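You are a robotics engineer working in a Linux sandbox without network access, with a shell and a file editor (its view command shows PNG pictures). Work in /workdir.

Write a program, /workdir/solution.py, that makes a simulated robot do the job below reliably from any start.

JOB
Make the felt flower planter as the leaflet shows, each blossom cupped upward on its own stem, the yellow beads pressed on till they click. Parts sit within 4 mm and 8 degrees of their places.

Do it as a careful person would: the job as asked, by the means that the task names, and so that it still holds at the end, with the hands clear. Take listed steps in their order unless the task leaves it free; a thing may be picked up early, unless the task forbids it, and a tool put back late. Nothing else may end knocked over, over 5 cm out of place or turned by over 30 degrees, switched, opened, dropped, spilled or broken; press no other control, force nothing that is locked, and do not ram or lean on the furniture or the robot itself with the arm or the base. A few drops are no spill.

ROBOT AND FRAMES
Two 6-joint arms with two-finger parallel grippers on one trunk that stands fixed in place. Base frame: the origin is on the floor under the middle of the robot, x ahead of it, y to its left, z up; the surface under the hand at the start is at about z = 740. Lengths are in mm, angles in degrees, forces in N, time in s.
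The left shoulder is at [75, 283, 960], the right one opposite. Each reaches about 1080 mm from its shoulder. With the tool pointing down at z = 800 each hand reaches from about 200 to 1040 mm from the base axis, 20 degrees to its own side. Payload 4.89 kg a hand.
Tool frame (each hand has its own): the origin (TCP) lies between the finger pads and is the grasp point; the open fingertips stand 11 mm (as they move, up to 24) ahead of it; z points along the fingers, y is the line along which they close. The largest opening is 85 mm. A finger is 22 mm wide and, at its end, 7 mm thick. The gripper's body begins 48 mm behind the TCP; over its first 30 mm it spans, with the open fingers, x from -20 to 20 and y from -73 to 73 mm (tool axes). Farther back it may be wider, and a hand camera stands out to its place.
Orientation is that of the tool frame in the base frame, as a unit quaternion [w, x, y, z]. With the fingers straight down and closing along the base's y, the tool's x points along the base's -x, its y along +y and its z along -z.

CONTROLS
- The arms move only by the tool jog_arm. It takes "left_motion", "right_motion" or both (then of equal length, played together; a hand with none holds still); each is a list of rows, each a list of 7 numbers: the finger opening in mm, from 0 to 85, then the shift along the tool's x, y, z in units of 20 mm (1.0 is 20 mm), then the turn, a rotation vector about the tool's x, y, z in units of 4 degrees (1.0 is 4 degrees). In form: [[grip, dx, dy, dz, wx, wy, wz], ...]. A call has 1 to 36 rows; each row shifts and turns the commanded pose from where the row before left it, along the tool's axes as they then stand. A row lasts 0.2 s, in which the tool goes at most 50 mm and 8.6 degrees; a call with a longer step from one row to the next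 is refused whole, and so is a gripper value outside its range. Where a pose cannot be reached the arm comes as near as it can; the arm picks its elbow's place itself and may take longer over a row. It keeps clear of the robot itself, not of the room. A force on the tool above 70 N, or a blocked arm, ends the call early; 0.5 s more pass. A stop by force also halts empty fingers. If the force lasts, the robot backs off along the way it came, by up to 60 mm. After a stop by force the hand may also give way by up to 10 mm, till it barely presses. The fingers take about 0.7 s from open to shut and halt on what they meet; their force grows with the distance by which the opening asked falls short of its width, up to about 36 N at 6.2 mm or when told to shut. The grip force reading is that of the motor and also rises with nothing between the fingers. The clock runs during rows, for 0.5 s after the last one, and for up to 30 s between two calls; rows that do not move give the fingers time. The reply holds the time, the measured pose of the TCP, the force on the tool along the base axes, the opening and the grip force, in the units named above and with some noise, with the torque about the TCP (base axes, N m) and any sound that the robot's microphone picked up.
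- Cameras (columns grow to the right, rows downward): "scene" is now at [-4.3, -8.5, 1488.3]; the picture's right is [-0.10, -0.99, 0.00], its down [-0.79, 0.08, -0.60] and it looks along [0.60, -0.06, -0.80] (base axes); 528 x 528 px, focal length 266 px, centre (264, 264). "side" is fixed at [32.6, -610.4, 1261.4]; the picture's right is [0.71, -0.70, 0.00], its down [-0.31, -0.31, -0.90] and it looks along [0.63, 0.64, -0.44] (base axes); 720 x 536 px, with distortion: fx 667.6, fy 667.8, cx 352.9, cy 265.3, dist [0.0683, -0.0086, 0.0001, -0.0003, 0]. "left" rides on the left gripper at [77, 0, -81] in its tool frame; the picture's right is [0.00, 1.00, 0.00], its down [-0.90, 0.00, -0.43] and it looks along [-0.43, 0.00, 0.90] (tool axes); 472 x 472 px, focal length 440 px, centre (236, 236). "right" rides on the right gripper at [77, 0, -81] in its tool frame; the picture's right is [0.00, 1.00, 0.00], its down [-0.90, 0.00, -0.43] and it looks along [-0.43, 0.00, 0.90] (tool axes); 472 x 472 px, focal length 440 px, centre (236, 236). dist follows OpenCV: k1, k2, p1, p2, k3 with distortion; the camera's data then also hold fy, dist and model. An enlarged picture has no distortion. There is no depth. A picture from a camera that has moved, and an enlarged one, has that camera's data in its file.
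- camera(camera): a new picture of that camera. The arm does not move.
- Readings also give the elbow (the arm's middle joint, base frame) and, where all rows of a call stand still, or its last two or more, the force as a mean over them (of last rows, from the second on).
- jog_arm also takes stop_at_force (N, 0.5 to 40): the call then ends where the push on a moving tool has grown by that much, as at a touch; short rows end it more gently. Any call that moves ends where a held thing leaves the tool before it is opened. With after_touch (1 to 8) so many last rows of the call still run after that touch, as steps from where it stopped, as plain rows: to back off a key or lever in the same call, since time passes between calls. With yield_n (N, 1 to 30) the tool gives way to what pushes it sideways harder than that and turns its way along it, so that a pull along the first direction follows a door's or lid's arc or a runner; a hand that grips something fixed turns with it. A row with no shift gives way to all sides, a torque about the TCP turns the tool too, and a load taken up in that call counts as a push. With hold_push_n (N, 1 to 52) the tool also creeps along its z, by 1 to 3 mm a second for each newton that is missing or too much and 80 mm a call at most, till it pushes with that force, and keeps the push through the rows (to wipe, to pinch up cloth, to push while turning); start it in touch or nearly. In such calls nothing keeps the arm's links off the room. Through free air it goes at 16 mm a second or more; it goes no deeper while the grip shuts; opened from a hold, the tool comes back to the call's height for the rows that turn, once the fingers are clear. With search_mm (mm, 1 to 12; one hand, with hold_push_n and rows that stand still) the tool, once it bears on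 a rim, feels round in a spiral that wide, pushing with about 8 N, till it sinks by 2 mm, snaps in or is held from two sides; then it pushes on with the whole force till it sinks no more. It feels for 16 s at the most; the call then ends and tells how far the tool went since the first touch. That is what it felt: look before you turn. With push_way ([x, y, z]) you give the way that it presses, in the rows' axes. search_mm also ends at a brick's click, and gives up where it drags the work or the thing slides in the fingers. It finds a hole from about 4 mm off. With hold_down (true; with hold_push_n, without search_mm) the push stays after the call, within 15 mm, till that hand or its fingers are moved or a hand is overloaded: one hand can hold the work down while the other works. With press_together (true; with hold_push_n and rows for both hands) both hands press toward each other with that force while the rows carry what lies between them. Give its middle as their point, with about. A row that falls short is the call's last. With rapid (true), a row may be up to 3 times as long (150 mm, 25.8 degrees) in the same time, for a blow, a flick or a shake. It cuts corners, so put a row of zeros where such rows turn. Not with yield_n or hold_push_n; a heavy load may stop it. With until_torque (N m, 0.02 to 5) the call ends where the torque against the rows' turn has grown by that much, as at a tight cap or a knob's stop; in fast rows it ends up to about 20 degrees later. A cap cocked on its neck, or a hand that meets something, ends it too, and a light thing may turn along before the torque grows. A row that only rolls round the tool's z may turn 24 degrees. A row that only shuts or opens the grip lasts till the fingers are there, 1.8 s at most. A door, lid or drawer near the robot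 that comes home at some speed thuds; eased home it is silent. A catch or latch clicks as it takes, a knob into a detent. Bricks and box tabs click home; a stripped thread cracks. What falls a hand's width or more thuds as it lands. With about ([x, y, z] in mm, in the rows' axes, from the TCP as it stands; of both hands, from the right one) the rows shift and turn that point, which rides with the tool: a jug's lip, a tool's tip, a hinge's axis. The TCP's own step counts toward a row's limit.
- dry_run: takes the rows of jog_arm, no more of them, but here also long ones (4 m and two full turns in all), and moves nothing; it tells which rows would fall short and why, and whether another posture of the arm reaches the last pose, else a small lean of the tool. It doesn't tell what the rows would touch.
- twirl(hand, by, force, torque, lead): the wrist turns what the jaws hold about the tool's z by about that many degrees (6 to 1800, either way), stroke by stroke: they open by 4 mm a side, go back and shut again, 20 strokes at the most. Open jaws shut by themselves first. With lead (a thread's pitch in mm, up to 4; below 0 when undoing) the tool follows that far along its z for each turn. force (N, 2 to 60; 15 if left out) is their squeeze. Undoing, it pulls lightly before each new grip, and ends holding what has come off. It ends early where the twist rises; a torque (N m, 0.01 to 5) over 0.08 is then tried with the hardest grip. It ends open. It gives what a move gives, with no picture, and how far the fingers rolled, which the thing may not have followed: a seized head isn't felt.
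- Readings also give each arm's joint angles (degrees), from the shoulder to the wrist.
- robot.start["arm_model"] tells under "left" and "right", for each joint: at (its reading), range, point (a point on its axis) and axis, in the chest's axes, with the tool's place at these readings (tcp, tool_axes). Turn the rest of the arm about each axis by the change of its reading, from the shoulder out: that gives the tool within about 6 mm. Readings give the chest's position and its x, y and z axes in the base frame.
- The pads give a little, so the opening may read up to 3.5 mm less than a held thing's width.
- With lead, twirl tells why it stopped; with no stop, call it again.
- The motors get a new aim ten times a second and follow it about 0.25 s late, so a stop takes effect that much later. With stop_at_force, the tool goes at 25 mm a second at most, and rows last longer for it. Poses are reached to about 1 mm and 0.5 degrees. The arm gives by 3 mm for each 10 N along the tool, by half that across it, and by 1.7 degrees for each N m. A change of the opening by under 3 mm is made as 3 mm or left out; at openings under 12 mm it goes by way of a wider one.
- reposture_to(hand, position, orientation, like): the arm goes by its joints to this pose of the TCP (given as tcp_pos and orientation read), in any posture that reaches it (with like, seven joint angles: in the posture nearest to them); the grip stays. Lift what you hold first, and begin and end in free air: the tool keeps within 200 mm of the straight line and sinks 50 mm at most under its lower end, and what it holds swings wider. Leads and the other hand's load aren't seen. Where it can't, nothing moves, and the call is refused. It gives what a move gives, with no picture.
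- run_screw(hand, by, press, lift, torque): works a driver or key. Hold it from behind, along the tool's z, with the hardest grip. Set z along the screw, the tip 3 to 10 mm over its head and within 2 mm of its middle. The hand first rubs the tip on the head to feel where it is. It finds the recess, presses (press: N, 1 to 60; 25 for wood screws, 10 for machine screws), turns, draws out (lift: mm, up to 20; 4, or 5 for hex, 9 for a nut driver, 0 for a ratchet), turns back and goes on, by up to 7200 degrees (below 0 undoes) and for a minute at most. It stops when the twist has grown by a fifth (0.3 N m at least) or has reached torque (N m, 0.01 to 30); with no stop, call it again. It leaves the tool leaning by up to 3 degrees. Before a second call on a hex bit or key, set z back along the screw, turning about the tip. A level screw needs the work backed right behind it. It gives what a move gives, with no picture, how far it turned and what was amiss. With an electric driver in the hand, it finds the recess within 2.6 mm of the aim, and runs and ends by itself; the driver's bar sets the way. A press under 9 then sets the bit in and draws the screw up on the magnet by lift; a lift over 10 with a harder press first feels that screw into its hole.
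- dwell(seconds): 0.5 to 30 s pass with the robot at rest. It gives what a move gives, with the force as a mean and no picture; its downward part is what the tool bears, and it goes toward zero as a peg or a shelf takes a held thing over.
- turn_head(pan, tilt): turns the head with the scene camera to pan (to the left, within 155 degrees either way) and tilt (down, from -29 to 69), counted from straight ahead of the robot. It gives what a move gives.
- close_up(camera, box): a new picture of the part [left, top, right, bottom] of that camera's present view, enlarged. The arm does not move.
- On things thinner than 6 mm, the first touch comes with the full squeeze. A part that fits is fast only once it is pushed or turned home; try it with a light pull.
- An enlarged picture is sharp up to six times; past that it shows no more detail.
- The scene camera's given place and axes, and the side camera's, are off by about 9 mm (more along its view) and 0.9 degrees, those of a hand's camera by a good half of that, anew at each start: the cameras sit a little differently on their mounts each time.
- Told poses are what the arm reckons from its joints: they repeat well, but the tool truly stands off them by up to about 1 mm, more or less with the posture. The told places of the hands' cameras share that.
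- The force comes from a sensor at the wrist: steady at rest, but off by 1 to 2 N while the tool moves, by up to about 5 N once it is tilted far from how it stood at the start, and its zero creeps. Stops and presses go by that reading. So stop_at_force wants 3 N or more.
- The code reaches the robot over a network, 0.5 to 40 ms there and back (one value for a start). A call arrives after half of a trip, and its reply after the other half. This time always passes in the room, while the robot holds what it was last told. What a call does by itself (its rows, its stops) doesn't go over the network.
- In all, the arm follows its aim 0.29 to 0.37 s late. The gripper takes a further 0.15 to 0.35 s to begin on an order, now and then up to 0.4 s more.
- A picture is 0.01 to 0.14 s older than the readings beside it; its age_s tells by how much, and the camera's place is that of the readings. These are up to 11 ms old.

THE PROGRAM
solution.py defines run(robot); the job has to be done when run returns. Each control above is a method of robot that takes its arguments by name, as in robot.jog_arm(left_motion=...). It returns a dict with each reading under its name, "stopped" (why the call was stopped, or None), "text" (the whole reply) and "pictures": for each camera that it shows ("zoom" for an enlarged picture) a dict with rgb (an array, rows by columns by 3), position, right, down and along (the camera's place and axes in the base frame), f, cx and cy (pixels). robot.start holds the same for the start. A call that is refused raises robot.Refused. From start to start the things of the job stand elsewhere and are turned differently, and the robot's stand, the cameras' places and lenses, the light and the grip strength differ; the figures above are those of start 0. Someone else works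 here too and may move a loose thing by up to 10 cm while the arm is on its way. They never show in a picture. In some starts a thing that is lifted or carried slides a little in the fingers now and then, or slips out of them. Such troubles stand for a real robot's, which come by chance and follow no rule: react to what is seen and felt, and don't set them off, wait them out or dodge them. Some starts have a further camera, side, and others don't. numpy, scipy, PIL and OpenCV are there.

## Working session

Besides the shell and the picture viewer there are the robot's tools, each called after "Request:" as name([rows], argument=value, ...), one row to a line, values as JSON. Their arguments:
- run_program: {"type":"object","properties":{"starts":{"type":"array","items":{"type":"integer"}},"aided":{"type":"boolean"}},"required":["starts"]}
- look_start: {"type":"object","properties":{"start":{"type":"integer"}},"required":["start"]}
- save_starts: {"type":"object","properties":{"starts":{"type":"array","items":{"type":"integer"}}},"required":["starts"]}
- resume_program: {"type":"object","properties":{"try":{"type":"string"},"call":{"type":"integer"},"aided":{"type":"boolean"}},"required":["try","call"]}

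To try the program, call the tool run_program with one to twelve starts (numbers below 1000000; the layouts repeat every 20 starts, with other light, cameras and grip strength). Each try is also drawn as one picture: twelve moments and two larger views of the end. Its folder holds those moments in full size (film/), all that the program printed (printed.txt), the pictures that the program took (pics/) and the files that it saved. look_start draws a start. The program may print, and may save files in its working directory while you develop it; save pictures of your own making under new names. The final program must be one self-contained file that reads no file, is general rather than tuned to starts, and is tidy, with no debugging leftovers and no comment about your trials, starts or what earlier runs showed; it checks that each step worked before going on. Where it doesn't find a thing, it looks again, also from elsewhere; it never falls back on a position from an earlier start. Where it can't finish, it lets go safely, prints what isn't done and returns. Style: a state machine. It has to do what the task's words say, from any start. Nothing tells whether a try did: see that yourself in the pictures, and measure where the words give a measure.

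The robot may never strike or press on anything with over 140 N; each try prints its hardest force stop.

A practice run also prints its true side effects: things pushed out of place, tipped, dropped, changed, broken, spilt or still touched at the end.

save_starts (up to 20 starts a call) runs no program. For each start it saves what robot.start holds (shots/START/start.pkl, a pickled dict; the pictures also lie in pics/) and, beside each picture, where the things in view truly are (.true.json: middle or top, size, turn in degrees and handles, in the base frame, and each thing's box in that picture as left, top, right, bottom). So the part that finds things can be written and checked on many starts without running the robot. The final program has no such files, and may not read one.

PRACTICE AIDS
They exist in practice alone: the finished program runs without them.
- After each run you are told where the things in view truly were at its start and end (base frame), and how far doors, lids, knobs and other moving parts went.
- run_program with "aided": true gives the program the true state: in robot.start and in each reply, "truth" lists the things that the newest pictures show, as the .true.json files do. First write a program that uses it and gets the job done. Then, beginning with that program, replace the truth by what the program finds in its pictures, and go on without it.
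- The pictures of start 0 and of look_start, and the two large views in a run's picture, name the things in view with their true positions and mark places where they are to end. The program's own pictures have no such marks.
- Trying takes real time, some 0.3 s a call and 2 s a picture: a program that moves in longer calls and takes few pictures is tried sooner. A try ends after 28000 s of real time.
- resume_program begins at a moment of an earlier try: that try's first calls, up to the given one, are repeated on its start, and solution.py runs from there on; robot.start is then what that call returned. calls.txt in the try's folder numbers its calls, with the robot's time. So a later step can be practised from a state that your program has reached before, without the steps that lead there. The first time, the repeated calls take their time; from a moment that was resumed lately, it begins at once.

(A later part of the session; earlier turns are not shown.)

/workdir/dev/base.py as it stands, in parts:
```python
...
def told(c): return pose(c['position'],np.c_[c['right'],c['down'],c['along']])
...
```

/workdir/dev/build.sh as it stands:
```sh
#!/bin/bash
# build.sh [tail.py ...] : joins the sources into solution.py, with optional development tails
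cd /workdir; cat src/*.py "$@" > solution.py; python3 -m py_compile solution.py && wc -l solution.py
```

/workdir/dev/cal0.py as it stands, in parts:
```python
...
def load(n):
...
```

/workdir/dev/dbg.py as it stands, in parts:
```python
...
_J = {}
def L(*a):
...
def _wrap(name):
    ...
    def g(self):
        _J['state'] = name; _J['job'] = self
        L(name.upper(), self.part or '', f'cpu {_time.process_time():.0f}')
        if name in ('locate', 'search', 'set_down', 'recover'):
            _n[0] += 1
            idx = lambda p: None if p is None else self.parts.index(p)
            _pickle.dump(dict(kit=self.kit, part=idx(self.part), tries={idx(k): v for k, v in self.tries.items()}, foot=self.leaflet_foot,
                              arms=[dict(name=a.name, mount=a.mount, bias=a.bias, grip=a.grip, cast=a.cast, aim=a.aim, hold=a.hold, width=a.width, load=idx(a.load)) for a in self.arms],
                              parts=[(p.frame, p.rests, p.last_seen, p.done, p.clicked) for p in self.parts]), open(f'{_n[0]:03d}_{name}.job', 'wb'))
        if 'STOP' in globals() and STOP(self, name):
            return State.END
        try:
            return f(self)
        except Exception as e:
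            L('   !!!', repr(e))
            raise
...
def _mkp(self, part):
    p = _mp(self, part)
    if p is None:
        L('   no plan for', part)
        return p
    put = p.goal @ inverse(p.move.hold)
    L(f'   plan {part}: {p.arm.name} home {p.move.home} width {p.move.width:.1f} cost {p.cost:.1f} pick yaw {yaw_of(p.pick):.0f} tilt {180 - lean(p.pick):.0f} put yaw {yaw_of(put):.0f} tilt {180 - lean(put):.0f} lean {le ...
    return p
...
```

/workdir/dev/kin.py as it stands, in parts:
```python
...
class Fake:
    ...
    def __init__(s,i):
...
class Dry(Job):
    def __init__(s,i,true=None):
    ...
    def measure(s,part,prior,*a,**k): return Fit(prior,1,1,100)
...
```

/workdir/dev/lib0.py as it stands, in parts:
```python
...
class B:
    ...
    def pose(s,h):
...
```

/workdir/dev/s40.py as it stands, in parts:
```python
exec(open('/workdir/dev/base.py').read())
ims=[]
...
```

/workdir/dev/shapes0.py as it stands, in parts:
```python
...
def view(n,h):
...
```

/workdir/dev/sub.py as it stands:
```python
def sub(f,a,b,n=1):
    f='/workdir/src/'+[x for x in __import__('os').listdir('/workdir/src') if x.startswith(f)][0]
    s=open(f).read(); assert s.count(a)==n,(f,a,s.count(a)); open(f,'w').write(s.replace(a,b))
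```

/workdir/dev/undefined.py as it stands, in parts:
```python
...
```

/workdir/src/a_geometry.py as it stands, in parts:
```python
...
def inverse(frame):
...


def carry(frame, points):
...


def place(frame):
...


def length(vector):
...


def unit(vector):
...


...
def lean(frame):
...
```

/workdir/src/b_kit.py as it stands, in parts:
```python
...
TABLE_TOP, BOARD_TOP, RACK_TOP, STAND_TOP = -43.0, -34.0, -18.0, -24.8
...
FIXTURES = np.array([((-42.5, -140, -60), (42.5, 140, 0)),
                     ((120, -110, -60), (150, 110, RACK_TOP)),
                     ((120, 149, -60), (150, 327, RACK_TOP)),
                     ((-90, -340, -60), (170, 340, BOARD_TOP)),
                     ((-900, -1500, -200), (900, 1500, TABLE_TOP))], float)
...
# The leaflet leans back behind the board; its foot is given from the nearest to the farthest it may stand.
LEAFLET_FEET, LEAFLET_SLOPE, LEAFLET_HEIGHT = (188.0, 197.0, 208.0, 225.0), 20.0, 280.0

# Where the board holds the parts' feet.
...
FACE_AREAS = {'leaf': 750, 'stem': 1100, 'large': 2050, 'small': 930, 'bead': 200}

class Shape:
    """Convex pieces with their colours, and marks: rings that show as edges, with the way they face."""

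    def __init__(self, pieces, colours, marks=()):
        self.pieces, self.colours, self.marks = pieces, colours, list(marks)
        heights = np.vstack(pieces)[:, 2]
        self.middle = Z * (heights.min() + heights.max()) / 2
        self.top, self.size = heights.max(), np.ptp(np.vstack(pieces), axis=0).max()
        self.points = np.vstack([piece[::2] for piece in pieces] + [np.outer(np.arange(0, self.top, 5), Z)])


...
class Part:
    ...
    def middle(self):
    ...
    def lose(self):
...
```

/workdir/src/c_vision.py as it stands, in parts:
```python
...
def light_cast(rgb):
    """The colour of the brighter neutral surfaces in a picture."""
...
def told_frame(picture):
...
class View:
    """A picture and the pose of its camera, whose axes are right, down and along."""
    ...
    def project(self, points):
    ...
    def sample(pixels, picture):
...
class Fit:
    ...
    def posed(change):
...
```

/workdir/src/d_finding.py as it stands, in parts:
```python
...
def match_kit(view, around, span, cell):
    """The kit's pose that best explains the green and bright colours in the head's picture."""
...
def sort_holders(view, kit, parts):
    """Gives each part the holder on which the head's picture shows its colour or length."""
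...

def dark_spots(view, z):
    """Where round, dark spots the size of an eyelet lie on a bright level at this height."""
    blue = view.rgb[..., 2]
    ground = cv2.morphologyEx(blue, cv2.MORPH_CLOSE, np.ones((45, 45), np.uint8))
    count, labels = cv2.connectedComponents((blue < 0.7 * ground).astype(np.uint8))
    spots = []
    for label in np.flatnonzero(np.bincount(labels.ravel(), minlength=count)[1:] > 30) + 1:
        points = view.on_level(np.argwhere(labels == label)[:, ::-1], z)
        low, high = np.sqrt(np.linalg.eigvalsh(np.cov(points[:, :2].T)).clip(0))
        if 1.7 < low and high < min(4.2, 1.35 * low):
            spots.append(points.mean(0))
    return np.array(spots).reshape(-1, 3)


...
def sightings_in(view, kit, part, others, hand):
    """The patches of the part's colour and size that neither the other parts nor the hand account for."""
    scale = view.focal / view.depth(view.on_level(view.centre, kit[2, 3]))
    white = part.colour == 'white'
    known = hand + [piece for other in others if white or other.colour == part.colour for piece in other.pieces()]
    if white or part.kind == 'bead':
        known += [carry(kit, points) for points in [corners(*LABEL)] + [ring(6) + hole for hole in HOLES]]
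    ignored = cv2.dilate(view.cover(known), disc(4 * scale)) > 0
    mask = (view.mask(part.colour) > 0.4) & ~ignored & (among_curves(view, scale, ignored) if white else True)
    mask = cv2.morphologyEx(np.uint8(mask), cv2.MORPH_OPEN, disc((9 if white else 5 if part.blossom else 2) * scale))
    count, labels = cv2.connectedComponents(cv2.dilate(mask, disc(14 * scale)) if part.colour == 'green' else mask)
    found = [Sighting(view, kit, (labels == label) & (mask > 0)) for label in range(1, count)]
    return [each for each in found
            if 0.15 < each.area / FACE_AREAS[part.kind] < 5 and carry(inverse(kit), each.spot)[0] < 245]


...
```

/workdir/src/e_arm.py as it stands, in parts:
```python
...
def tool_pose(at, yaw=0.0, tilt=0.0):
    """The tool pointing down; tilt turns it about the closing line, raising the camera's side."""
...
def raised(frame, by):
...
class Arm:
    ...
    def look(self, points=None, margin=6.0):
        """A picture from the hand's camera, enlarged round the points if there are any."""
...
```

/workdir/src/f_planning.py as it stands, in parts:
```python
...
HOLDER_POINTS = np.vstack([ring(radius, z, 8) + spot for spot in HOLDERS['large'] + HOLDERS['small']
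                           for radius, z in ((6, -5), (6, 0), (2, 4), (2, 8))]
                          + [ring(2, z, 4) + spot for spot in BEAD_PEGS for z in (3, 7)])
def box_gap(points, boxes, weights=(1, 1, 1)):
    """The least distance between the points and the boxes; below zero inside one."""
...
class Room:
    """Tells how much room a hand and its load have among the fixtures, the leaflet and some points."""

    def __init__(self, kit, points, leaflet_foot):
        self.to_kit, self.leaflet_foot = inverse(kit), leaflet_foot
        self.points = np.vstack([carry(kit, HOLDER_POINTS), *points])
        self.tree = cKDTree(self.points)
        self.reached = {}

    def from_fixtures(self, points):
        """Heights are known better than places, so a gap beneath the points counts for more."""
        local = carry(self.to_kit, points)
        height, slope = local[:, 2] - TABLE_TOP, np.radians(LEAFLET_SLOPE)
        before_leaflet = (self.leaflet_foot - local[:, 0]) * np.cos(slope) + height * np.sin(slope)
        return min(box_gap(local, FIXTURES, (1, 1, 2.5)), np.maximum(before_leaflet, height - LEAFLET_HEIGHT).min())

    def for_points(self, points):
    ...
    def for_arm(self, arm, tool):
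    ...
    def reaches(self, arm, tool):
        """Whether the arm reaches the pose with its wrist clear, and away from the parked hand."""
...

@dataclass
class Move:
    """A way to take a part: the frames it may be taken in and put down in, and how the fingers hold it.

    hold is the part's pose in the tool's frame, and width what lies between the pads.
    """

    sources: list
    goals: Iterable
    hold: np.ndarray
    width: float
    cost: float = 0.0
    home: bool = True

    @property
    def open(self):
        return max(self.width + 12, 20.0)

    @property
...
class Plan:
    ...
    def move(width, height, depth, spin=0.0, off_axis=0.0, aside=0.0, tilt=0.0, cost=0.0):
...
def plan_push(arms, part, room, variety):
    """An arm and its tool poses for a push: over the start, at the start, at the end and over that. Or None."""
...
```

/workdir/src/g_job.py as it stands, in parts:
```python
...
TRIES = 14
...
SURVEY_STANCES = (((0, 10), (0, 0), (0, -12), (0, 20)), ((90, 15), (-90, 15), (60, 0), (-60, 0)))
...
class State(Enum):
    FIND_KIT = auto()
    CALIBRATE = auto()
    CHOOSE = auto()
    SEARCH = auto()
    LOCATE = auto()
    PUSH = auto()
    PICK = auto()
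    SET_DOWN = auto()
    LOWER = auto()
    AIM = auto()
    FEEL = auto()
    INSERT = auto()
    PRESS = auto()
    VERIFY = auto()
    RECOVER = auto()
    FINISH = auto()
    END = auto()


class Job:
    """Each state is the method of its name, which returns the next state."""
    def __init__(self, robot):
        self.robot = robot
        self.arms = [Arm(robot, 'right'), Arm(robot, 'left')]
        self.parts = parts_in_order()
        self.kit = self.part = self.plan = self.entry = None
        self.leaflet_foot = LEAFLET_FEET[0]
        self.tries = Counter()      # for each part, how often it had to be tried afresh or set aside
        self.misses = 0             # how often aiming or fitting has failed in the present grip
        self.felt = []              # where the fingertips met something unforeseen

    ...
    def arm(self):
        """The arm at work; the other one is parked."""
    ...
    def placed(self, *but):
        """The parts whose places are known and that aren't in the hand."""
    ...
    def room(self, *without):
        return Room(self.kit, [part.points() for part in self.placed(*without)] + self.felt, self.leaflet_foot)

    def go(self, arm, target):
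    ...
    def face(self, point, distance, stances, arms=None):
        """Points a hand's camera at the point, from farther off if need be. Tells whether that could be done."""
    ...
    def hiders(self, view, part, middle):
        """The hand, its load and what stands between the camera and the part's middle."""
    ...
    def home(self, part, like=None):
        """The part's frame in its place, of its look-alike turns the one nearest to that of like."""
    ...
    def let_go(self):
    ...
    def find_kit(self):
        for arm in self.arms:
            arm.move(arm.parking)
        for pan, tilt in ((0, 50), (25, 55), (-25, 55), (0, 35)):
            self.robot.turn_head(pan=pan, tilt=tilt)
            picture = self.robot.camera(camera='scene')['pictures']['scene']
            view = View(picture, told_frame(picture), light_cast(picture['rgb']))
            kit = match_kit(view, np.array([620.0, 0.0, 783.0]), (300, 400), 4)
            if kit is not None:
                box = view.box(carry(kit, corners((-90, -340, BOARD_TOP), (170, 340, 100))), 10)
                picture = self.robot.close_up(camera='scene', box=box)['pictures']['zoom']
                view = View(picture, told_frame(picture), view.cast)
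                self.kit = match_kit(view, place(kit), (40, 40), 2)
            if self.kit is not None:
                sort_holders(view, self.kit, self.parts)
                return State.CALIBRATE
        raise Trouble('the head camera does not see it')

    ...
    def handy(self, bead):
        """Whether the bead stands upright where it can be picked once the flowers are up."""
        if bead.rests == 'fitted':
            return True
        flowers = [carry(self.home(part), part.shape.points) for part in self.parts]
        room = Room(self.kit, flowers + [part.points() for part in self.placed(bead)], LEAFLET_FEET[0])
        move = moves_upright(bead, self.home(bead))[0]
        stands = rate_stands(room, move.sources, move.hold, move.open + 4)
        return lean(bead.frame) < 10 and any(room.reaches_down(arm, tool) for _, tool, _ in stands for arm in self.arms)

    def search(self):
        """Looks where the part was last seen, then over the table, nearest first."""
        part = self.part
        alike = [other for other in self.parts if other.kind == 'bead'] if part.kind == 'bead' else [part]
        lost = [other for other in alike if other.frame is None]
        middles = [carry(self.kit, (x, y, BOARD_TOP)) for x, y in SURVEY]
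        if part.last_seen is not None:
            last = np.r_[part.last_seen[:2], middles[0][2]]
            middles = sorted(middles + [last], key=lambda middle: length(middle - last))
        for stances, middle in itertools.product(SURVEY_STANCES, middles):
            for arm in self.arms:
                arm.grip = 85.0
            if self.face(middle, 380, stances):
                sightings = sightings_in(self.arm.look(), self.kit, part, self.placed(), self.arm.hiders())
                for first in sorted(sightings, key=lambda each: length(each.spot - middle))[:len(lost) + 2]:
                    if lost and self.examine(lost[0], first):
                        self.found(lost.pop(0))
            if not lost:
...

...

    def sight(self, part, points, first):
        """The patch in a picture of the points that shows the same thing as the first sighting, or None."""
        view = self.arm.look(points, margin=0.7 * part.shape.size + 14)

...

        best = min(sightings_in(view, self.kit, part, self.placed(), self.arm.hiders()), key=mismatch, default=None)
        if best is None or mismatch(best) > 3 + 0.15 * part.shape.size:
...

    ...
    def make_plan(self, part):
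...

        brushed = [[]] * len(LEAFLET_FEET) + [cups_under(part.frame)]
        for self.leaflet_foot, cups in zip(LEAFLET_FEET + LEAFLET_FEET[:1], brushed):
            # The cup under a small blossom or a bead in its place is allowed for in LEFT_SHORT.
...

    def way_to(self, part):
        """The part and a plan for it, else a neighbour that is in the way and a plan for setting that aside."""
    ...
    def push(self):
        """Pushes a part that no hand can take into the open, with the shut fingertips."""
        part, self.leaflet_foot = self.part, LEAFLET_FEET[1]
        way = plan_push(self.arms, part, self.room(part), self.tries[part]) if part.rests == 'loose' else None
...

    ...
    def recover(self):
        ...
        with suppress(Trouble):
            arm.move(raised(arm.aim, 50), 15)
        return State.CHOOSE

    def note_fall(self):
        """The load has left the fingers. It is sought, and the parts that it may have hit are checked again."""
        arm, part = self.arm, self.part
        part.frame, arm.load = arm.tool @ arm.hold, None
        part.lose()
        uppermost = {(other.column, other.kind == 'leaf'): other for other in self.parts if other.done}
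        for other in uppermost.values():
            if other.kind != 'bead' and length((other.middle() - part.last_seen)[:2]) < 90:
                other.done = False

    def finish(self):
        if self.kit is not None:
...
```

View /workdir/dev/m.png

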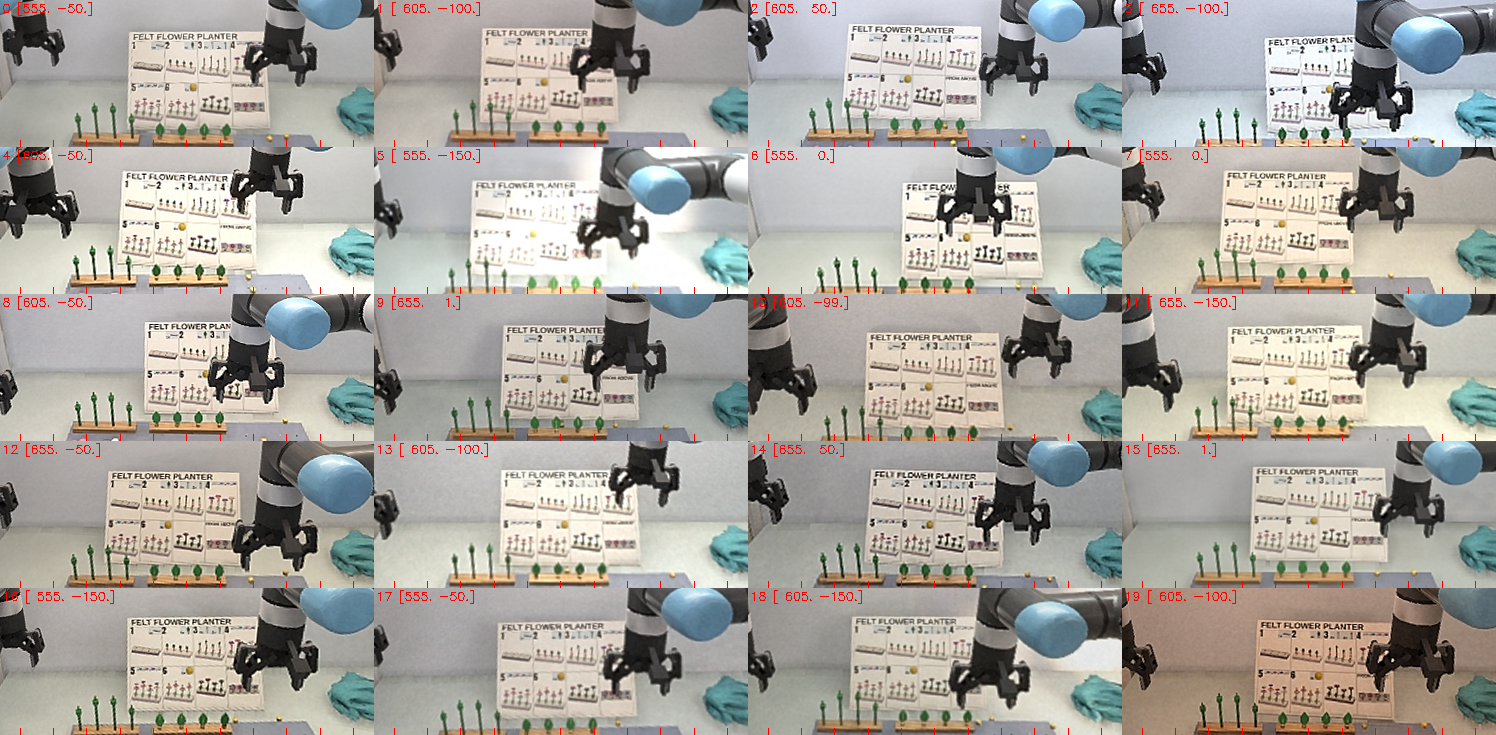

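```bash
cd /workdir; cat > /tmp/e4.py <<'EOF'
exec(open('/workdir/dev/sub.py').read())
sub('b', '''LEAFLET_FEET, LEAFLET_SLOPE, LEAFLET_HEIGHT = (188.0, 197.0, 208.0, 225.0), 20.0, 280.0
''', '''LEAFLET_FEET, LEAFLET_SLOPE, LEAFLET_WIDTH, LEAFLET_HEIGHT = (188.0, 197.0, 208.0, 225.0), 20.0, 405.0, 280.0
# To the right of the leaflet the table is used as far as this x and y.
NOOK = 340.0, -420.0
''')
sub('b', '''class Shape:
''', '''@dataclass
class Leaflet:
    """foot is the x of its lower edge, and end the y from which on the table to its right is free."""

    foot: float = LEAFLET_FEET[0]
    end: float = -np.inf

    def gap(self, points):
        """How far points in the kit's frame keep before it, over it or in the nook beside it."""
        x, y, z = np.transpose(points)
        height, slope = z - TABLE_TOP, np.radians(LEAFLET_SLOPE)
        before = (self.foot - x) * np.cos(slope) + height * np.sin(slope)
        beside = np.min([self.end - y, NOOK[0] - x, y - NOOK[1]], axis=0)
        return np.max([before, height - LEAFLET_HEIGHT, beside], axis=0).min()


class Shape:
''')
sub('d', '''def dark_spots(''', '''def find_leaflet(view, kit):
    """Finds the leaflet's right end, with a margin, as that of the stretch with the most print."""
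    y, height = np.meshgrid(np.arange(-420, 380, 3), np.arange(110, LEAFLET_HEIGHT, 3))
    sheet = np.dstack([np.mean(LEAFLET_FEET) + height * np.tan(np.radians(LEAFLET_SLOPE)), y, TABLE_TOP + height])
    grey = np.log(view.sample(view.project(carry(kit, sheet)), view.rgb[..., 1]) + 10)
    detail, span = np.hypot(*np.gradient(grey)).clip(max=0.06).mean(0), int(LEAFLET_WIDTH / 3)
    sums = np.convolve(detail, np.ones(span), 'valid')
    return Leaflet(end=y[0, sums.argmax()] - 30.0) if sums.max() > 0.62 * detail.sum() else Leaflet()


def dark_spots(''')
sub('d', '''    return [each for each in found
            if 0.15 < each.area / FACE_AREAS[part.kind] < 5 and carry(inverse(kit), each.spot)[0] < 245]
''', '''    return [each for each in found if 0.15 < each.area / FACE_AREAS[part.kind] < 5]
''')
sub('f', '''    def __init__(self, kit, points, leaflet_foot):
        self.to_kit, self.leaflet_foot = inverse(kit), leaflet_foot
''', '''    def __init__(self, kit, points, leaflet):
        self.to_kit, self.leaflet = inverse(kit), leaflet
''')
sub('f', '''        height, slope = local[:, 2] - TABLE_TOP, np.radians(LEAFLET_SLOPE)
        before_leaflet = (self.leaflet_foot - local[:, 0]) * np.cos(slope) + height * np.sin(slope)
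        return min(box_gap(local, FIXTURES, (1, 1, 2.5)), np.maximum(before_leaflet, height - LEAFLET_HEIGHT).min())
''', '''        return min(box_gap(local, FIXTURES, (1, 1, 2.5)), self.leaflet.gap(local))
''')
sub('g', '''        self.kit = self.part = self.plan = self.entry = None
        self.leaflet_foot = LEAFLET_FEET[0]
''', '''        self.kit = self.leaflet = self.part = self.plan = self.entry = None
''')
sub('g', "+ self.felt, self.leaflet_foot)", "+ self.felt, self.leaflet)")
sub('g', '''                view = View(picture, told_frame(picture), view.cast)
                self.kit = match_kit(view, place(kit), (40, 40), 2)
            if self.kit is not None:
                sort_holders(view, self.kit, self.parts)
''', '''                close = View(picture, told_frame(picture), view.cast)
                self.kit = match_kit(close, place(kit), (40, 40), 2)
            if self.kit is not None:
                sort_holders(close, self.kit, self.parts)
                self.leaflet = find_leaflet(view, self.kit)
''')
sub('g', "for part in self.placed(bead)], LEAFLET_FEET[0])", "for part in self.placed(bead)], Leaflet())")
sub('g', '''                sightings = sightings_in(self.arm.look(), self.kit, part, self.placed(), self.arm.hiders())
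''', '''                sightings = self.sightings(self.arm.look(), part)
''')
sub('g', '''    def sight(self, part, points, first):
''', '''    def sightings(self, view, part):
        """The patches that may be the part; what seems to lie well behind the leaflet's foot is its print."""
        behind = replace(self.leaflet, foot=LEAFLET_FEET[-1] + 20)
        return [each for each in sightings_in(view, self.kit, part, self.placed(), self.arm.hiders())
                if behind.gap(carry(inverse(self.kit), each.spot)) > 0]

    def sight(self, part, points, first):
''')
sub('g', "min(sightings_in(view, self.kit, part, self.placed(), self.arm.hiders()), key=mismatch, default=None)", "min(self.sightings(view, part), key=mismatch, default=None)")
sub('g', "for self.leaflet_foot, cups in zip(", "for self.leaflet.foot, cups in zip(")
sub('g', "part, self.leaflet_foot = self.part, LEAFLET_FEET[1]", "part, self.leaflet.foot = self.part, LEAFLET_FEET[1]")
sub('g', "    RECOVER = auto()\n", "    RECOVER = auto()\n    CHECK = auto()\n")
sub('g', '''            arm.move(raised(arm.aim, 50), 15)
        return State.CHOOSE
''', '''            arm.move(raised(arm.aim, 50), 15)
        return State.CHECK if self.felt and not giving_up else State.CHOOSE

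    def check(self):
        """What the fingers met may be a part that has been moved, so those round about are looked at again."""
        met = self.felt[-1].mean(0)
        for other in self.placed(self.part):
            near = other.rests != 'fitted' and length(other.middle() - met) < 130
            if near and self.face(other.middle(), 240, sum(SURVEY_STANCES, ())):
                if not self.measure(other, other.frame, (2, 2, 1, 2, 2, 5), reach=6).good:
                    other.lose()
                    self.felt = []
        return State.CHOOSE
''')
EOF
python3 /tmp/e4.py; sed -i 's/foot=self.leaflet_foot,/foot=self.leaflet.foot if self.leaflet else None, end=self.leaflet.end if self.leaflet else None,/; s/foot {self.leaflet_foot}/foot {self.leaflet.foot} end {self.leaflet.end}/' dev/dbg.py; grep -n "leaflet_foot\|Room(" dev/kin.py dev/mc3.py dev/t*.py | cut -c1-160
cat > dev/s41.py <<'EOF'
exec(open('/workdir/dev/base.py').read())
ims=[]; seen=set()
for d in sorted(glob.glob('runs/0*'))[::-1]:
    s=int(d.split('start')[1]); fs=sorted(glob.glob(d+'/pics/*_scene.png'))
    if len(fs)<2 or s in seen or len(ims)>=20: continue
    seen.add(s); f=fs[1]
    c=json.load(open(f[:-4]+'.json')); c['rgb']=cv2.imread(f)[:,:,::-1].copy()
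    v=View(c,told(c),light_cast(c['rgb'])); kit=match_kit(v, np.array([620.0, 0.0, 783.0]), (300, 400), 4)
    lf=find_leaflet(v,kit)
    y, height = np.meshgrid(np.arange(-420, 380, 3), np.arange(110, LEAFLET_HEIGHT, 3))
    sheet = np.dstack([np.mean(LEAFLET_FEET) + height * np.tan(np.radians(LEAFLET_SLOPE)), y, TABLE_TOP + height])
    grey = np.log(v.sample(v.project(carry(kit, sheet)), v.rgb[..., 1]) + 10)
    detail=np.hypot(*np.gradient(grey)).clip(max=0.06).mean(0); sums=np.convolve(detail,np.ones(135),'valid')
    ys=np.arange(560,-560,-3.); hs=np.arange(380,-60,-3.)
    H,Yg=np.meshgrid(hs,ys,indexing='ij')
    g=np.stack([205+H*np.tan(np.radians(20)),Yg,H+TABLE_TOP],-1)
    im=cv2.remap(c['rgb'],v.project(carry(kit,g)).astype(np.float32),None,cv2.INTER_CUBIC)[:,:,::-1].copy()
    cv2.putText(im,f'{s} end {lf.end} share {sums.max()/detail.sum():.2f}',(2,12),0,.45,(0,0,255),1)
    if np.isfinite(lf.end): cv2.line(im,(int((560-lf.end)/3),20),(int((560-lf.end)/3),146),(0,0,255),1)
    ims.append(im)
while len(ims)%4: ims.append(ims[0]*0)
cv2.imwrite('dev/m.png',np.vstack([np.hstack(ims[k:k+4]) for k in range(0,len(ims),4)]))
EOF
python3 dev/s41.py
```

```text
dev/kin.py:52:        if s.verbose or dt>8 or lean(p.pick)<178 or not p.move.home or s.leaflet_foot!=LEAFLET_FEET[0]: print(f'   {part}: {p.arm.name} cpu {dt:.1
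dev/mc3.py:25:        j.leaflet_foot=197; w=plan_push(j.arms,p,j.room(p),tries+1)
```

View /workdir/dev/m.png

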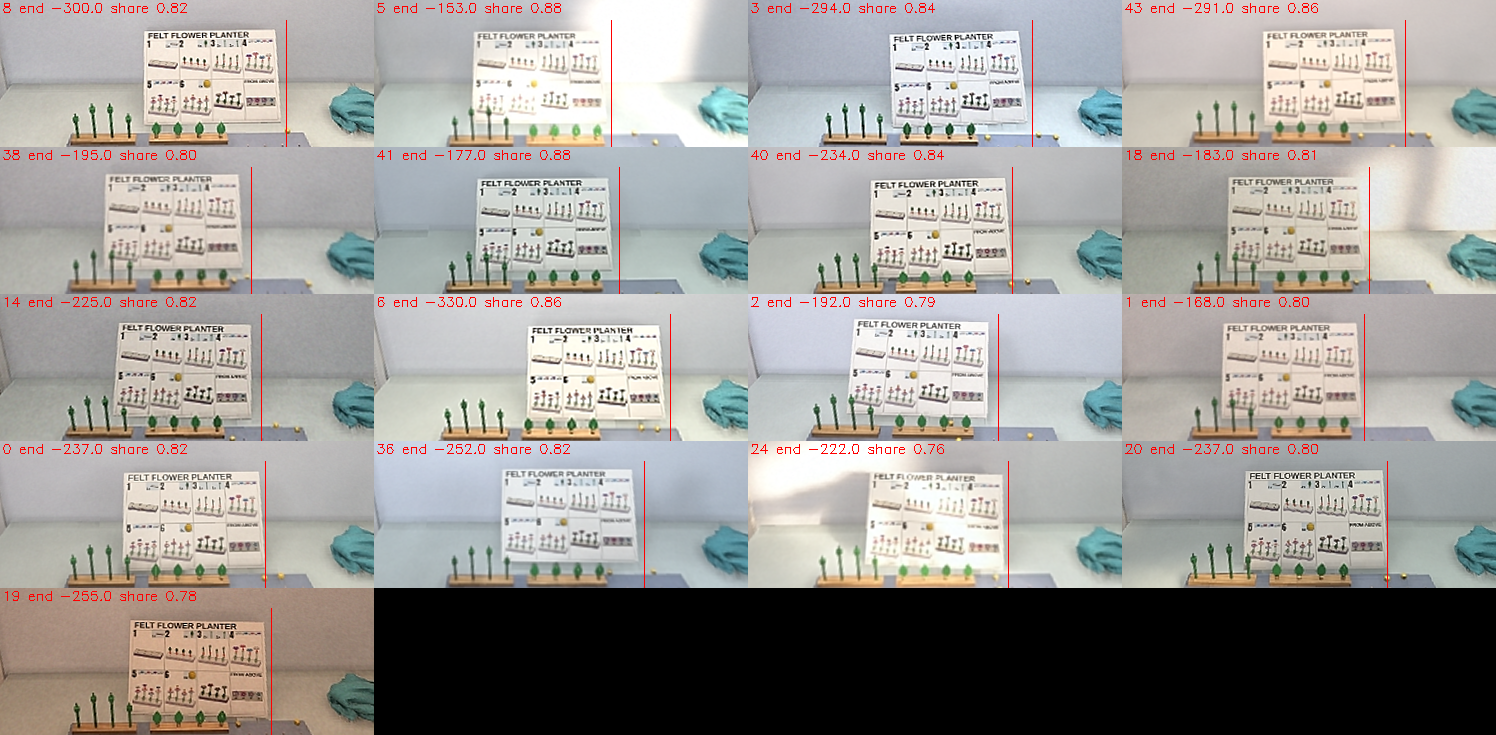

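```bash
cd /workdir; cat > /tmp/e5.py <<'EOF'
exec(open('/workdir/dev/sub.py').read())
sub('b', '''    end: float = -np.inf

''', '''    end: float = NOOK[1]

    def points(self, y, height):
        return np.stack(np.broadcast_arrays(self.foot + height * np.tan(np.radians(LEAFLET_SLOPE)), y,
                                            TABLE_TOP + height), axis=-1)

''')
sub('d', '''    y, height = np.meshgrid(np.arange(-420, 380, 3), np.arange(110, LEAFLET_HEIGHT, 3))
    sheet = np.dstack([np.mean(LEAFLET_FEET) + height * np.tan(np.radians(LEAFLET_SLOPE)), y, TABLE_TOP + height])
''', '''    ys = np.arange(NOOK[1], 380, 3)
    sheet = Leaflet(LEAFLET_FEET[2]).points(ys, np.arange(110, LEAFLET_HEIGHT, 3)[:, None])
''')
sub('d', "Leaflet(end=y[0, sums.argmax()] - 30.0)", "Leaflet(end=ys[sums.argmax()] - 38)")
sub('f', '''        self.points = np.vstack([carry(kit, HOLDER_POINTS), *points])
''', '''        edge = leaflet.points(leaflet.end, np.arange(0, LEAFLET_HEIGHT, 8))
        self.points = np.vstack([carry(kit, HOLDER_POINTS), carry(kit, edge), *points])
''')
EOF
python3 /tmp/e5.py; sed -i 's/s.leaflet_foot/s.leaflet.foot/g' dev/kin.py; sed -i 's/j.leaflet_foot/j.leaflet.foot/' dev/mc3.py; grep -n "def load_job" -A22 dev/kin.py; cat dev/mc3.py
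```

```text
54:def load_job(f):
55-    import re
56-    d=pickle.load(open(f,'rb')); j=Dry(int(re.search(r'start(\d+)',f).group(1))); j.kit=d['kit']; P=j.parts
57-    for p,(fr,rests,ls,done,cl) in zip(P,d['parts']):
58-        p.frame,p.rests,p.last_seen,p.done,p.clicked=fr,rests,ls,done,cl
59-        if fr is not None: j.true[p]=fr
60-    j.part=None if d['part'] is None else P[d['part']]
61-    j.tries=Counter({(None if k is None else P[k]):v for k,v in d['tries'].items()})
62-    j.arms.sort(key=lambda a:[x['name'] for x in d['arms']].index(a.name))
63-    for a,x in zip(j.arms,d['arms']):
64-        a.mount,a.grip,a.cast,a.hold,a.width=x['mount'],x['grip'],x['cast'],x['hold'],x['width']; a.load=None if x['load'] is None else P[x['load']]
65-        a.move(x['aim'])
66-    j.verbose=True
67-    return j
68-if __name__=='__main__':
69-    TRIES=2
70-    import base; base.TRIES=2
71-    for i in map(int,sys.argv[1:]):
72-        t=time.process_time(); j=Dry(i); print('start',i,place(j.kit)); j.run(); print('   time',round(j.robot.t),'cpu',round(time.process_time()-t),flush=True)
# landing spots close to walls: is there a plan, at once or after pushes
from kin import *
rng=np.random.default_rng(int(sys.argv[1])); kinds=sys.argv[3:]
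for n in range(int(sys.argv[2])):
    i=int(rng.integers(20)); j=Dry(i); j.verbose=None
    k=int(rng.choice([k for k,p in enumerate(j.parts) if p.kind in kinds])); p=j.parts[k]
    for q in j.parts[16:]: q.frame=j.true[q]
    for q in j.parts[:k]: q.frame=j.home(q); q.rests='fitted'; q.done=True
    a,b=p.middle(),place(j.home(p)); room=j.room(p)
    while True:
        xy=a+(b-a)*rng.uniform()+rng.normal(0,30,3)
        slope={'leaf':95,'stem':rng.choice([88]),'bead':rng.choice([0,90])}.get(p.kind,rng.choice([0,0,180]))
        fr=p.posed(xy,rng.uniform(0,360) if rng.uniform()<.5 else rng.choice([90,-90])+rng.normal(0,6),slope)@turn(Z*rng.uniform(0,72)*p.blossom)
        l=carry(inverse(j.kit)@fr,p.shape.points)
        over=np.all((l[:,None,:2]>FIXTURES[:,0,:2])&(l[:,None,:2]<FIXTURES[:,1,:2]),axis=2).argmax(1)
        if len(set(over))>1: continue
        fr=raised(fr,FIXTURES[over[0],1,2]-l[:,2].min())
        pts=carry(fr,p.shape.points)
        if room.tree.query(pts)[0].min()>2 and 0<room.beside(pts)<6: break
    p.frame=fr; p.rests='loose'; j.part=p; t=time.process_time(); res=''; at=(p.middle()-place(j.kit)).round(0); ax=p.frame[:3,2].copy()
    for tries in range(4):
        q,pl=j.way_to(p)
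        if pl:
            res+=('home' if pl.move.home else 'aside')+('' if q is p else f' NEIGHBOUR {q}')+f' tilt {180-lean(pl.pick):.0f} w {pl.move.width:.0f} cost {pl.cost:.0f}'; break
        j.leaflet.foot=197; w=plan_push(j.arms,p,j.room(p),tries+1)
        if w is None: res+='NONE'; break
        st=place(w[1][2])-place(w[1][1]); res+=f'push {st[:2].round()} yaw {yaw_of(w[1][1]):.0f} tilt {180-lean(w[1][1]):.0f}; '; p.frame=pose(st-5*unit(st))@p.frame
        p.frame=raised(p.frame,-heights(j.kit,p.points()).min())
    print(i,k,p.kind,slope,at,ax.round(1),res,f'cpu {time.process_time()-t:.0f}',flush=True)
```

```bash
cd /workdir; sed -n 1,53p dev/kin.py | grep -n "class Dry" -A14 | cut -c1-200; sed -i 's/^\(\s*\)super().__init__(\(.*\))$/&/' dev/kin.py; grep -n "__init__" dev/kin.py
```

```text
20:class Dry(Job):
21-    def __init__(s,i,true=None):
22-        super().__init__(Fake(i)); s.robot.job=s; s.kit=pose(truth(i%20)); s.true={}
23-        for a in s.arms: a.move(a.parking); a.calibrated=True; a.look=lambda *a,**k:None
24-        H={'leaf':[0,1,2,3],'stem':[0,3,1,2],'large':[2,3,0,1],'small':[1,0,2,3]}
25-        for kind,spots in HOLDERS.items():
26-            for p,k in zip([p for p in s.parts if p.kind==kind],H[kind]): p.frame=s.kit@pose(spots[k]); p.rests='holder'
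27-        t=json.load(open(f'/workdir/shots/{i%20}/pics/000_scene.true.json')); t=[x for x in t.values() if isinstance(x,list)][0]
28-        for kind in('stem','large','small'):
29-            for p in sorted((p for p in s.parts if p.kind==kind),key=lambda p:p.column):
30-                nm=f'{p.sort} stem' if kind=='stem' else f'{kind} {p.sort} blossom'
31-                c=sorted((e for e in t if e['name']==nm),key=lambda e:-e['centre'][1])
32-                if not c: print('no truth',nm); continue
33-                t.remove(c[0]); l=carry(inverse(s.kit),c[0]['centre'])
34-                p.frame=s.kit@pose(min(HOLDERS[kind],key=lambda h:length((l-h)[:2])))
5:    def __init__(s,i):
21:    def __init__(s,i,true=None):
22:        super().__init__(Fake(i)); s.robot.job=s; s.kit=pose(truth(i%20)); s.true={}
```

```bash
cd /workdir; sed -i '22s/s.true={}/s.true={}; s.leaflet=Leaflet()/' dev/kin.py; cat > dev/mc4.py <<'EOF'
# beads moved anywhere behind, with the flowers up: is there a plan
from kin import *
rng=np.random.default_rng(int(sys.argv[1]))
for n in range(int(sys.argv[2])):
    i=int(rng.integers(20)); j=Dry(i); j.verbose=None; j.leaflet.end=float(rng.uniform(-338,-160))
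    for q in j.parts[:16]: q.frame=j.home(q); q.rests='fitted'; q.done=True
    p=j.parts[16]; foot=rng.uniform(190,225)
    while True:
        a=rng.uniform(0,2*np.pi); xy=np.array([rng.uniform(90,170),rng.uniform(-320,-150)])+rng.uniform(40,100)*np.array([np.cos(a),np.sin(a)])
        if xy[0]<172 or (xy[0]>foot-9 and xy[1]>j.leaflet.end+15) or xy[1]<-420: continue
        slope=rng.choice([0,90]); fr=p.posed(carry(j.kit,(*xy,0)),rng.uniform(0,360),slope)
        l=carry(inverse(j.kit)@fr,p.shape.points)
        over=np.all((l[:,None,:2]>FIXTURES[:,0,:2])&(l[:,None,:2]<FIXTURES[:,1,:2]),axis=2).argmax(1)
        if len(set(over))>1: continue
        fr=raised(fr,FIXTURES[over[0],1,2]-l[:,2].min()); break
    p.frame=fr; p.rests='loose'; j.part=p; t=time.process_time(); res=''
    for tries in range(3):
        q,pl=j.way_to(p)
        if pl:
            res+=('home' if pl.move.home else 'aside')+f' tilt {180-lean(pl.pick):.0f} ->{lean(pl.goal):.0f} cost {pl.cost:.0f} foot {j.leaflet.foot}'; break
        j.leaflet.foot=197; w=plan_push(j.arms,p,j.room(p),tries+1)
        if w is None: res+='NONE'; break
        st=place(w[1][2])-place(w[1][1]); res+=f'push {st[:2].round()}; '; p.frame=pose(st-5*unit(st))@p.frame
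    print(i,slope,xy.round(),f'end {j.leaflet.end:.0f} true foot {foot:.0f}:',res,f'cpu {time.process_time()-t:.0f}',flush=True)
EOF
cd dev; (timeout 500 python3 mc4.py 1 22 > o1.txt 2>&1 &) ; timeout 500 python3 mc4.py 2 22 > o2.txt 2>&1; sleep 20; cat o1.txt o2.txt
```

```text
9 90 [ 200. -276.] end -169 true foot 195: aside tilt 0 ->22 cost 16 foot 188.0 cpu 1
12 90 [ 197. -137.] end -333 true foot 216: aside tilt 14 ->90 cost 18 foot 225.0 cpu 2
8 0 [ 208. -335.] end -244 true foot 206: home tilt 0 ->0 cost 4 foot 188.0 cpu 1
17 90 [ 188. -226.] end -327 true foot 219: aside tilt 52 ->90 cost 28 foot 208.0 cpu 1
17 90 [ 236. -201.] end -202 true foot 214: NONE cpu 6
11 90 [ 188. -132.] end -215 true foot 208: aside tilt 14 ->90 cost 22 foot 225.0 cpu 2
12 90 [ 186. -149.] end -270 true foot 208: aside tilt 14 ->90 cost 27 foot 208.0 cpu 2
14 0 [ 184. -246.] end -301 true foot 222: aside tilt 40 ->2 cost 11 foot 197.0 cpu 3
7 0 [ 185. -262.] end -333 true foot 206: aside tilt 14 ->0 cost 11 foot 197.0 cpu 3
15 0 [ 178. -227.] end -325 true foot 224: aside tilt 14 ->0 cost 10 foot 197.0 cpu 3
8 0 [ 184. -245.] end -330 true foot 196: aside tilt 14 ->0 cost 11 foot 197.0 cpu 3
12 0 [ 183. -194.] end -206 true foot 213: aside tilt 40 ->2 cost 12 foot 197.0 cpu 3
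12 0 [ 182. -285.] end -173 true foot 212: home tilt 0 ->0 cost 8 foot 188.0 cpu 0
15 0 [ 183. -363.] end -326 true foot 224: home tilt 0 ->0 cost 6 foot 188.0 cpu 0
19 0 [ 192. -233.] end -250 true foot 208: aside tilt 14 ->0 cost 22 foot 197.0 cpu 2
6 0 [ 195. -350.] end -260 true foot 212: home tilt 0 ->0 cost 4 foot 188.0 cpu 1
5 0 [ 202. -307.] end -293 true foot 194: aside tilt 14 ->0 cost 16 foot 188.0 cpu 1
18 0 [ 178. -204.] end -203 true foot 201: aside tilt 40 ->2 cost 19 foot 188.0 cpu 2
19 90 [ 214. -338.] end -211 true foot 224: aside tilt 0 ->22 cost 14 foot 188.0 cpu 1
9 90 [ 239. -334.] end -263 true foot 199: aside tilt 0 ->90 cost 19 foot 188.0 cpu 1
13 90 [ 187. -304.] end -333 true foot 196: aside tilt 14 ->90 cost 20 foot 208.0 cpu 1
4 0 [ 210. -361.] end -252 true foot 218: home tilt 0 ->0 cost 4 foot 188.0 cpu 1
16 0 [ 181. -168.] end -285 true foot 218: aside tilt 28 ->0 cost 10 foot 197.0 cpu 3
11 0 [ 203. -228.] end -221 true foot 210: aside tilt 14 ->0 cost 18 foot 188.0 cpu 1
11 90 [ 201. -200.] end -232 true foot 220: aside tilt 14 ->90 cost 30 foot 208.0 cpu 1
19 0 [ 220. -384.] end -306 true foot 211: aside tilt 14 ->0 cost 8 foot 188.0 cpu 2
19 0 [ 194. -180.] end -293 true foot 212: aside tilt 14 ->0 cost 17 foot 197.0 cpu 2
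6 90 [ 181. -137.] end -295 true foot 195: aside tilt 14 ->90 cost 20 foot 208.0 cpu 2
16 90 [ 237. -324.] end -294 true foot 211: aside tilt 28 ->90 cost 23 foot 188.0 cpu 0
19 90 [ 200. -310.] end -277 true foot 203: aside tilt 14 ->90 cost 20 foot 188.0 cpu 1
15 0 [ 189. -216.] end -298 true foot 218: aside tilt 28 ->0 cost 19 foot 197.0 cpu 2
2 0 [ 249. -308.] end -177 true foot 198: home tilt 0 ->0 cost 4 foot 188.0 cpu 1
16 90 [ 192. -106.] end -280 true foot 225: aside tilt 14 ->90 cost 24 foot 208.0 cpu 1
11 0 [ 186. -194.] end -279 true foot 216: aside tilt 14 ->0 cost 12 foot 197.0 cpu 3
1 90 [ 188. -328.] end -292 true foot 200: aside tilt 14 ->90 cost 22 foot 188.0 cpu 0
12 0 [ 180. -265.] end -292 true foot 191: aside tilt 28 ->0 cost 9 foot 197.0 cpu 3
5 0 [ 205. -180.] end -196 true foot 225: aside tilt 14 ->0 cost 15 foot 208.0 cpu 3
6 90 [ 183. -174.] end -272 true foot 197: aside tilt 40 ->88 cost 22 foot 197.0 cpu 1
11 90 [ 183. -264.] end -179 true foot 196: aside tilt 14 ->90 cost 30 foot 188.0 cpu 0
5 0 [ 202. -233.] end -229 true foot 223: aside tilt 14 ->0 cost 9 foot 208.0 cpu 4
13 0 [ 190. -339.] end -321 true foot 205: aside tilt 62 ->0 cost 15 foot 188.0 cpu 2
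8 90 [ 224. -341.] end -171 true foot 218: aside tilt 0 ->90 cost 17 foot 188.0 cpu 1
13 90 [ 187. -159.] end -312 true foot 214: aside tilt 0 ->90 cost 18 foot 225.0 cpu 2
2 90 [ 203. -227.] end -179 true foot 194: aside tilt 40 ->92 cost 20 foot 188.0 cpu 1
```

```bash
cd /workdir; cat > /tmp/e6.py <<'EOF'
exec(open('/workdir/dev/sub.py').read())
sub('g', '''        room = Room(self.kit, flowers + [part.points() for part in self.placed(bead)], Leaflet())
''', '''        room = Room(self.kit, flowers + [part.points() for part in self.placed(bead)], Leaflet(end=self.leaflet.end))
''')
EOF
python3 /tmp/e6.py
cat > dev/t12.py <<'EOF'
KEEP = False
# a small blossom is laid on a bead without the program knowing; two other beads are dropped behind the board
_drops = Counter()
_rng = None
def _choose(self):
    global _rng
    _J['state'] = 'choose'
    _rng = _rng or np.random.default_rng(int(abs(self.robot.start['pictures']['scene']['position'][0]) * 100))
    live = [p for p in self.parts if self.tries[p] <= TRIES]
    beads = [p for p in live if p.kind == 'bead']
    for p in live:
        if p.frame is None:
            self.part = p
            return State.SEARCH
    if 'hid' not in _J:
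        self.part = self.parts[12 + int(_rng.integers(4))]; _J['hid'] = self.part.frame.copy(); _J['hide'] = True
        _J['under'] = min(beads, key=lambda b: b.middle()[0])
        return State.LOCATE
    b = _J['under']
    if self.tries[b] <= TRIES and carry(inverse(self.kit), b.middle())[0] > -90:
        self.part = b
        return State.LOCATE
    for p in beads:
        if lean(p.frame) > 10 or carry(inverse(self.kit), p.middle())[0] > 175:
            self.part = p
            return State.LOCATE
    for p in beads:
        if _drops[p] < 1:
            self.part = p; _drops[p] += 1; self.tries[p] = 0; _J['drop'] = True
            return State.LOCATE
    print('beads', [(carry(inverse(self.kit), p.middle()).round(), round(lean(p.frame))) for p in self.parts[-4:] if p.frame is not None])
    return State.END
Job.choose = _choose
_sd = Job.set_down
def _sdrop(self):
    arm, part = self.arm, self.part
    if _J.pop('hide', False):
        foot = _J['under'].middle() + (-7, 6, 12)
        tool = tool_pose((0, 0, 0), 90) 
        self.go(arm, pose(foot - place(tool @ arm.hold) + Z * 12) @ tool)
        self.let_go(); part.frame, part.rests = _J['hid'], 'holder'
        arm.move(raised(arm.aim, 60))
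        print('HID', part)
        return State.CHOOSE
    if not _J.pop('drop', False):
        return _sd(self)
    for _ in range(80):
        at = carry(self.kit, (_rng.uniform(170, 250), _rng.uniform(-360, -130), BOARD_TOP + _rng.uniform(40, 70)))
        tool = tool_pose(at, _rng.uniform(-60, 60), _rng.uniform(0, 45))
        if self.room().for_arm(arm, tool) > 15 and self.room().reaches(arm, tool):
            break
    self.go(arm, tool)
    L('   DROP', part, at)
    print('DROP', part)
    self.let_go(); part.lose()
    arm.move(raised(arm.aim, 45))
    return State.CHOOSE
Job.set_down = _sdrop
EOF
dev/build.sh dev/dbg.py dev/t12.py; python3 dev/undefined.py | grep -v "attrs read" | head -2
```

```text
2348 solution.py
undefined {'STOP': 2244}
once ['__str__', 'insert', 'verify', 'finish', 'find_kit', 'check', 'os', '__post_init__']
```

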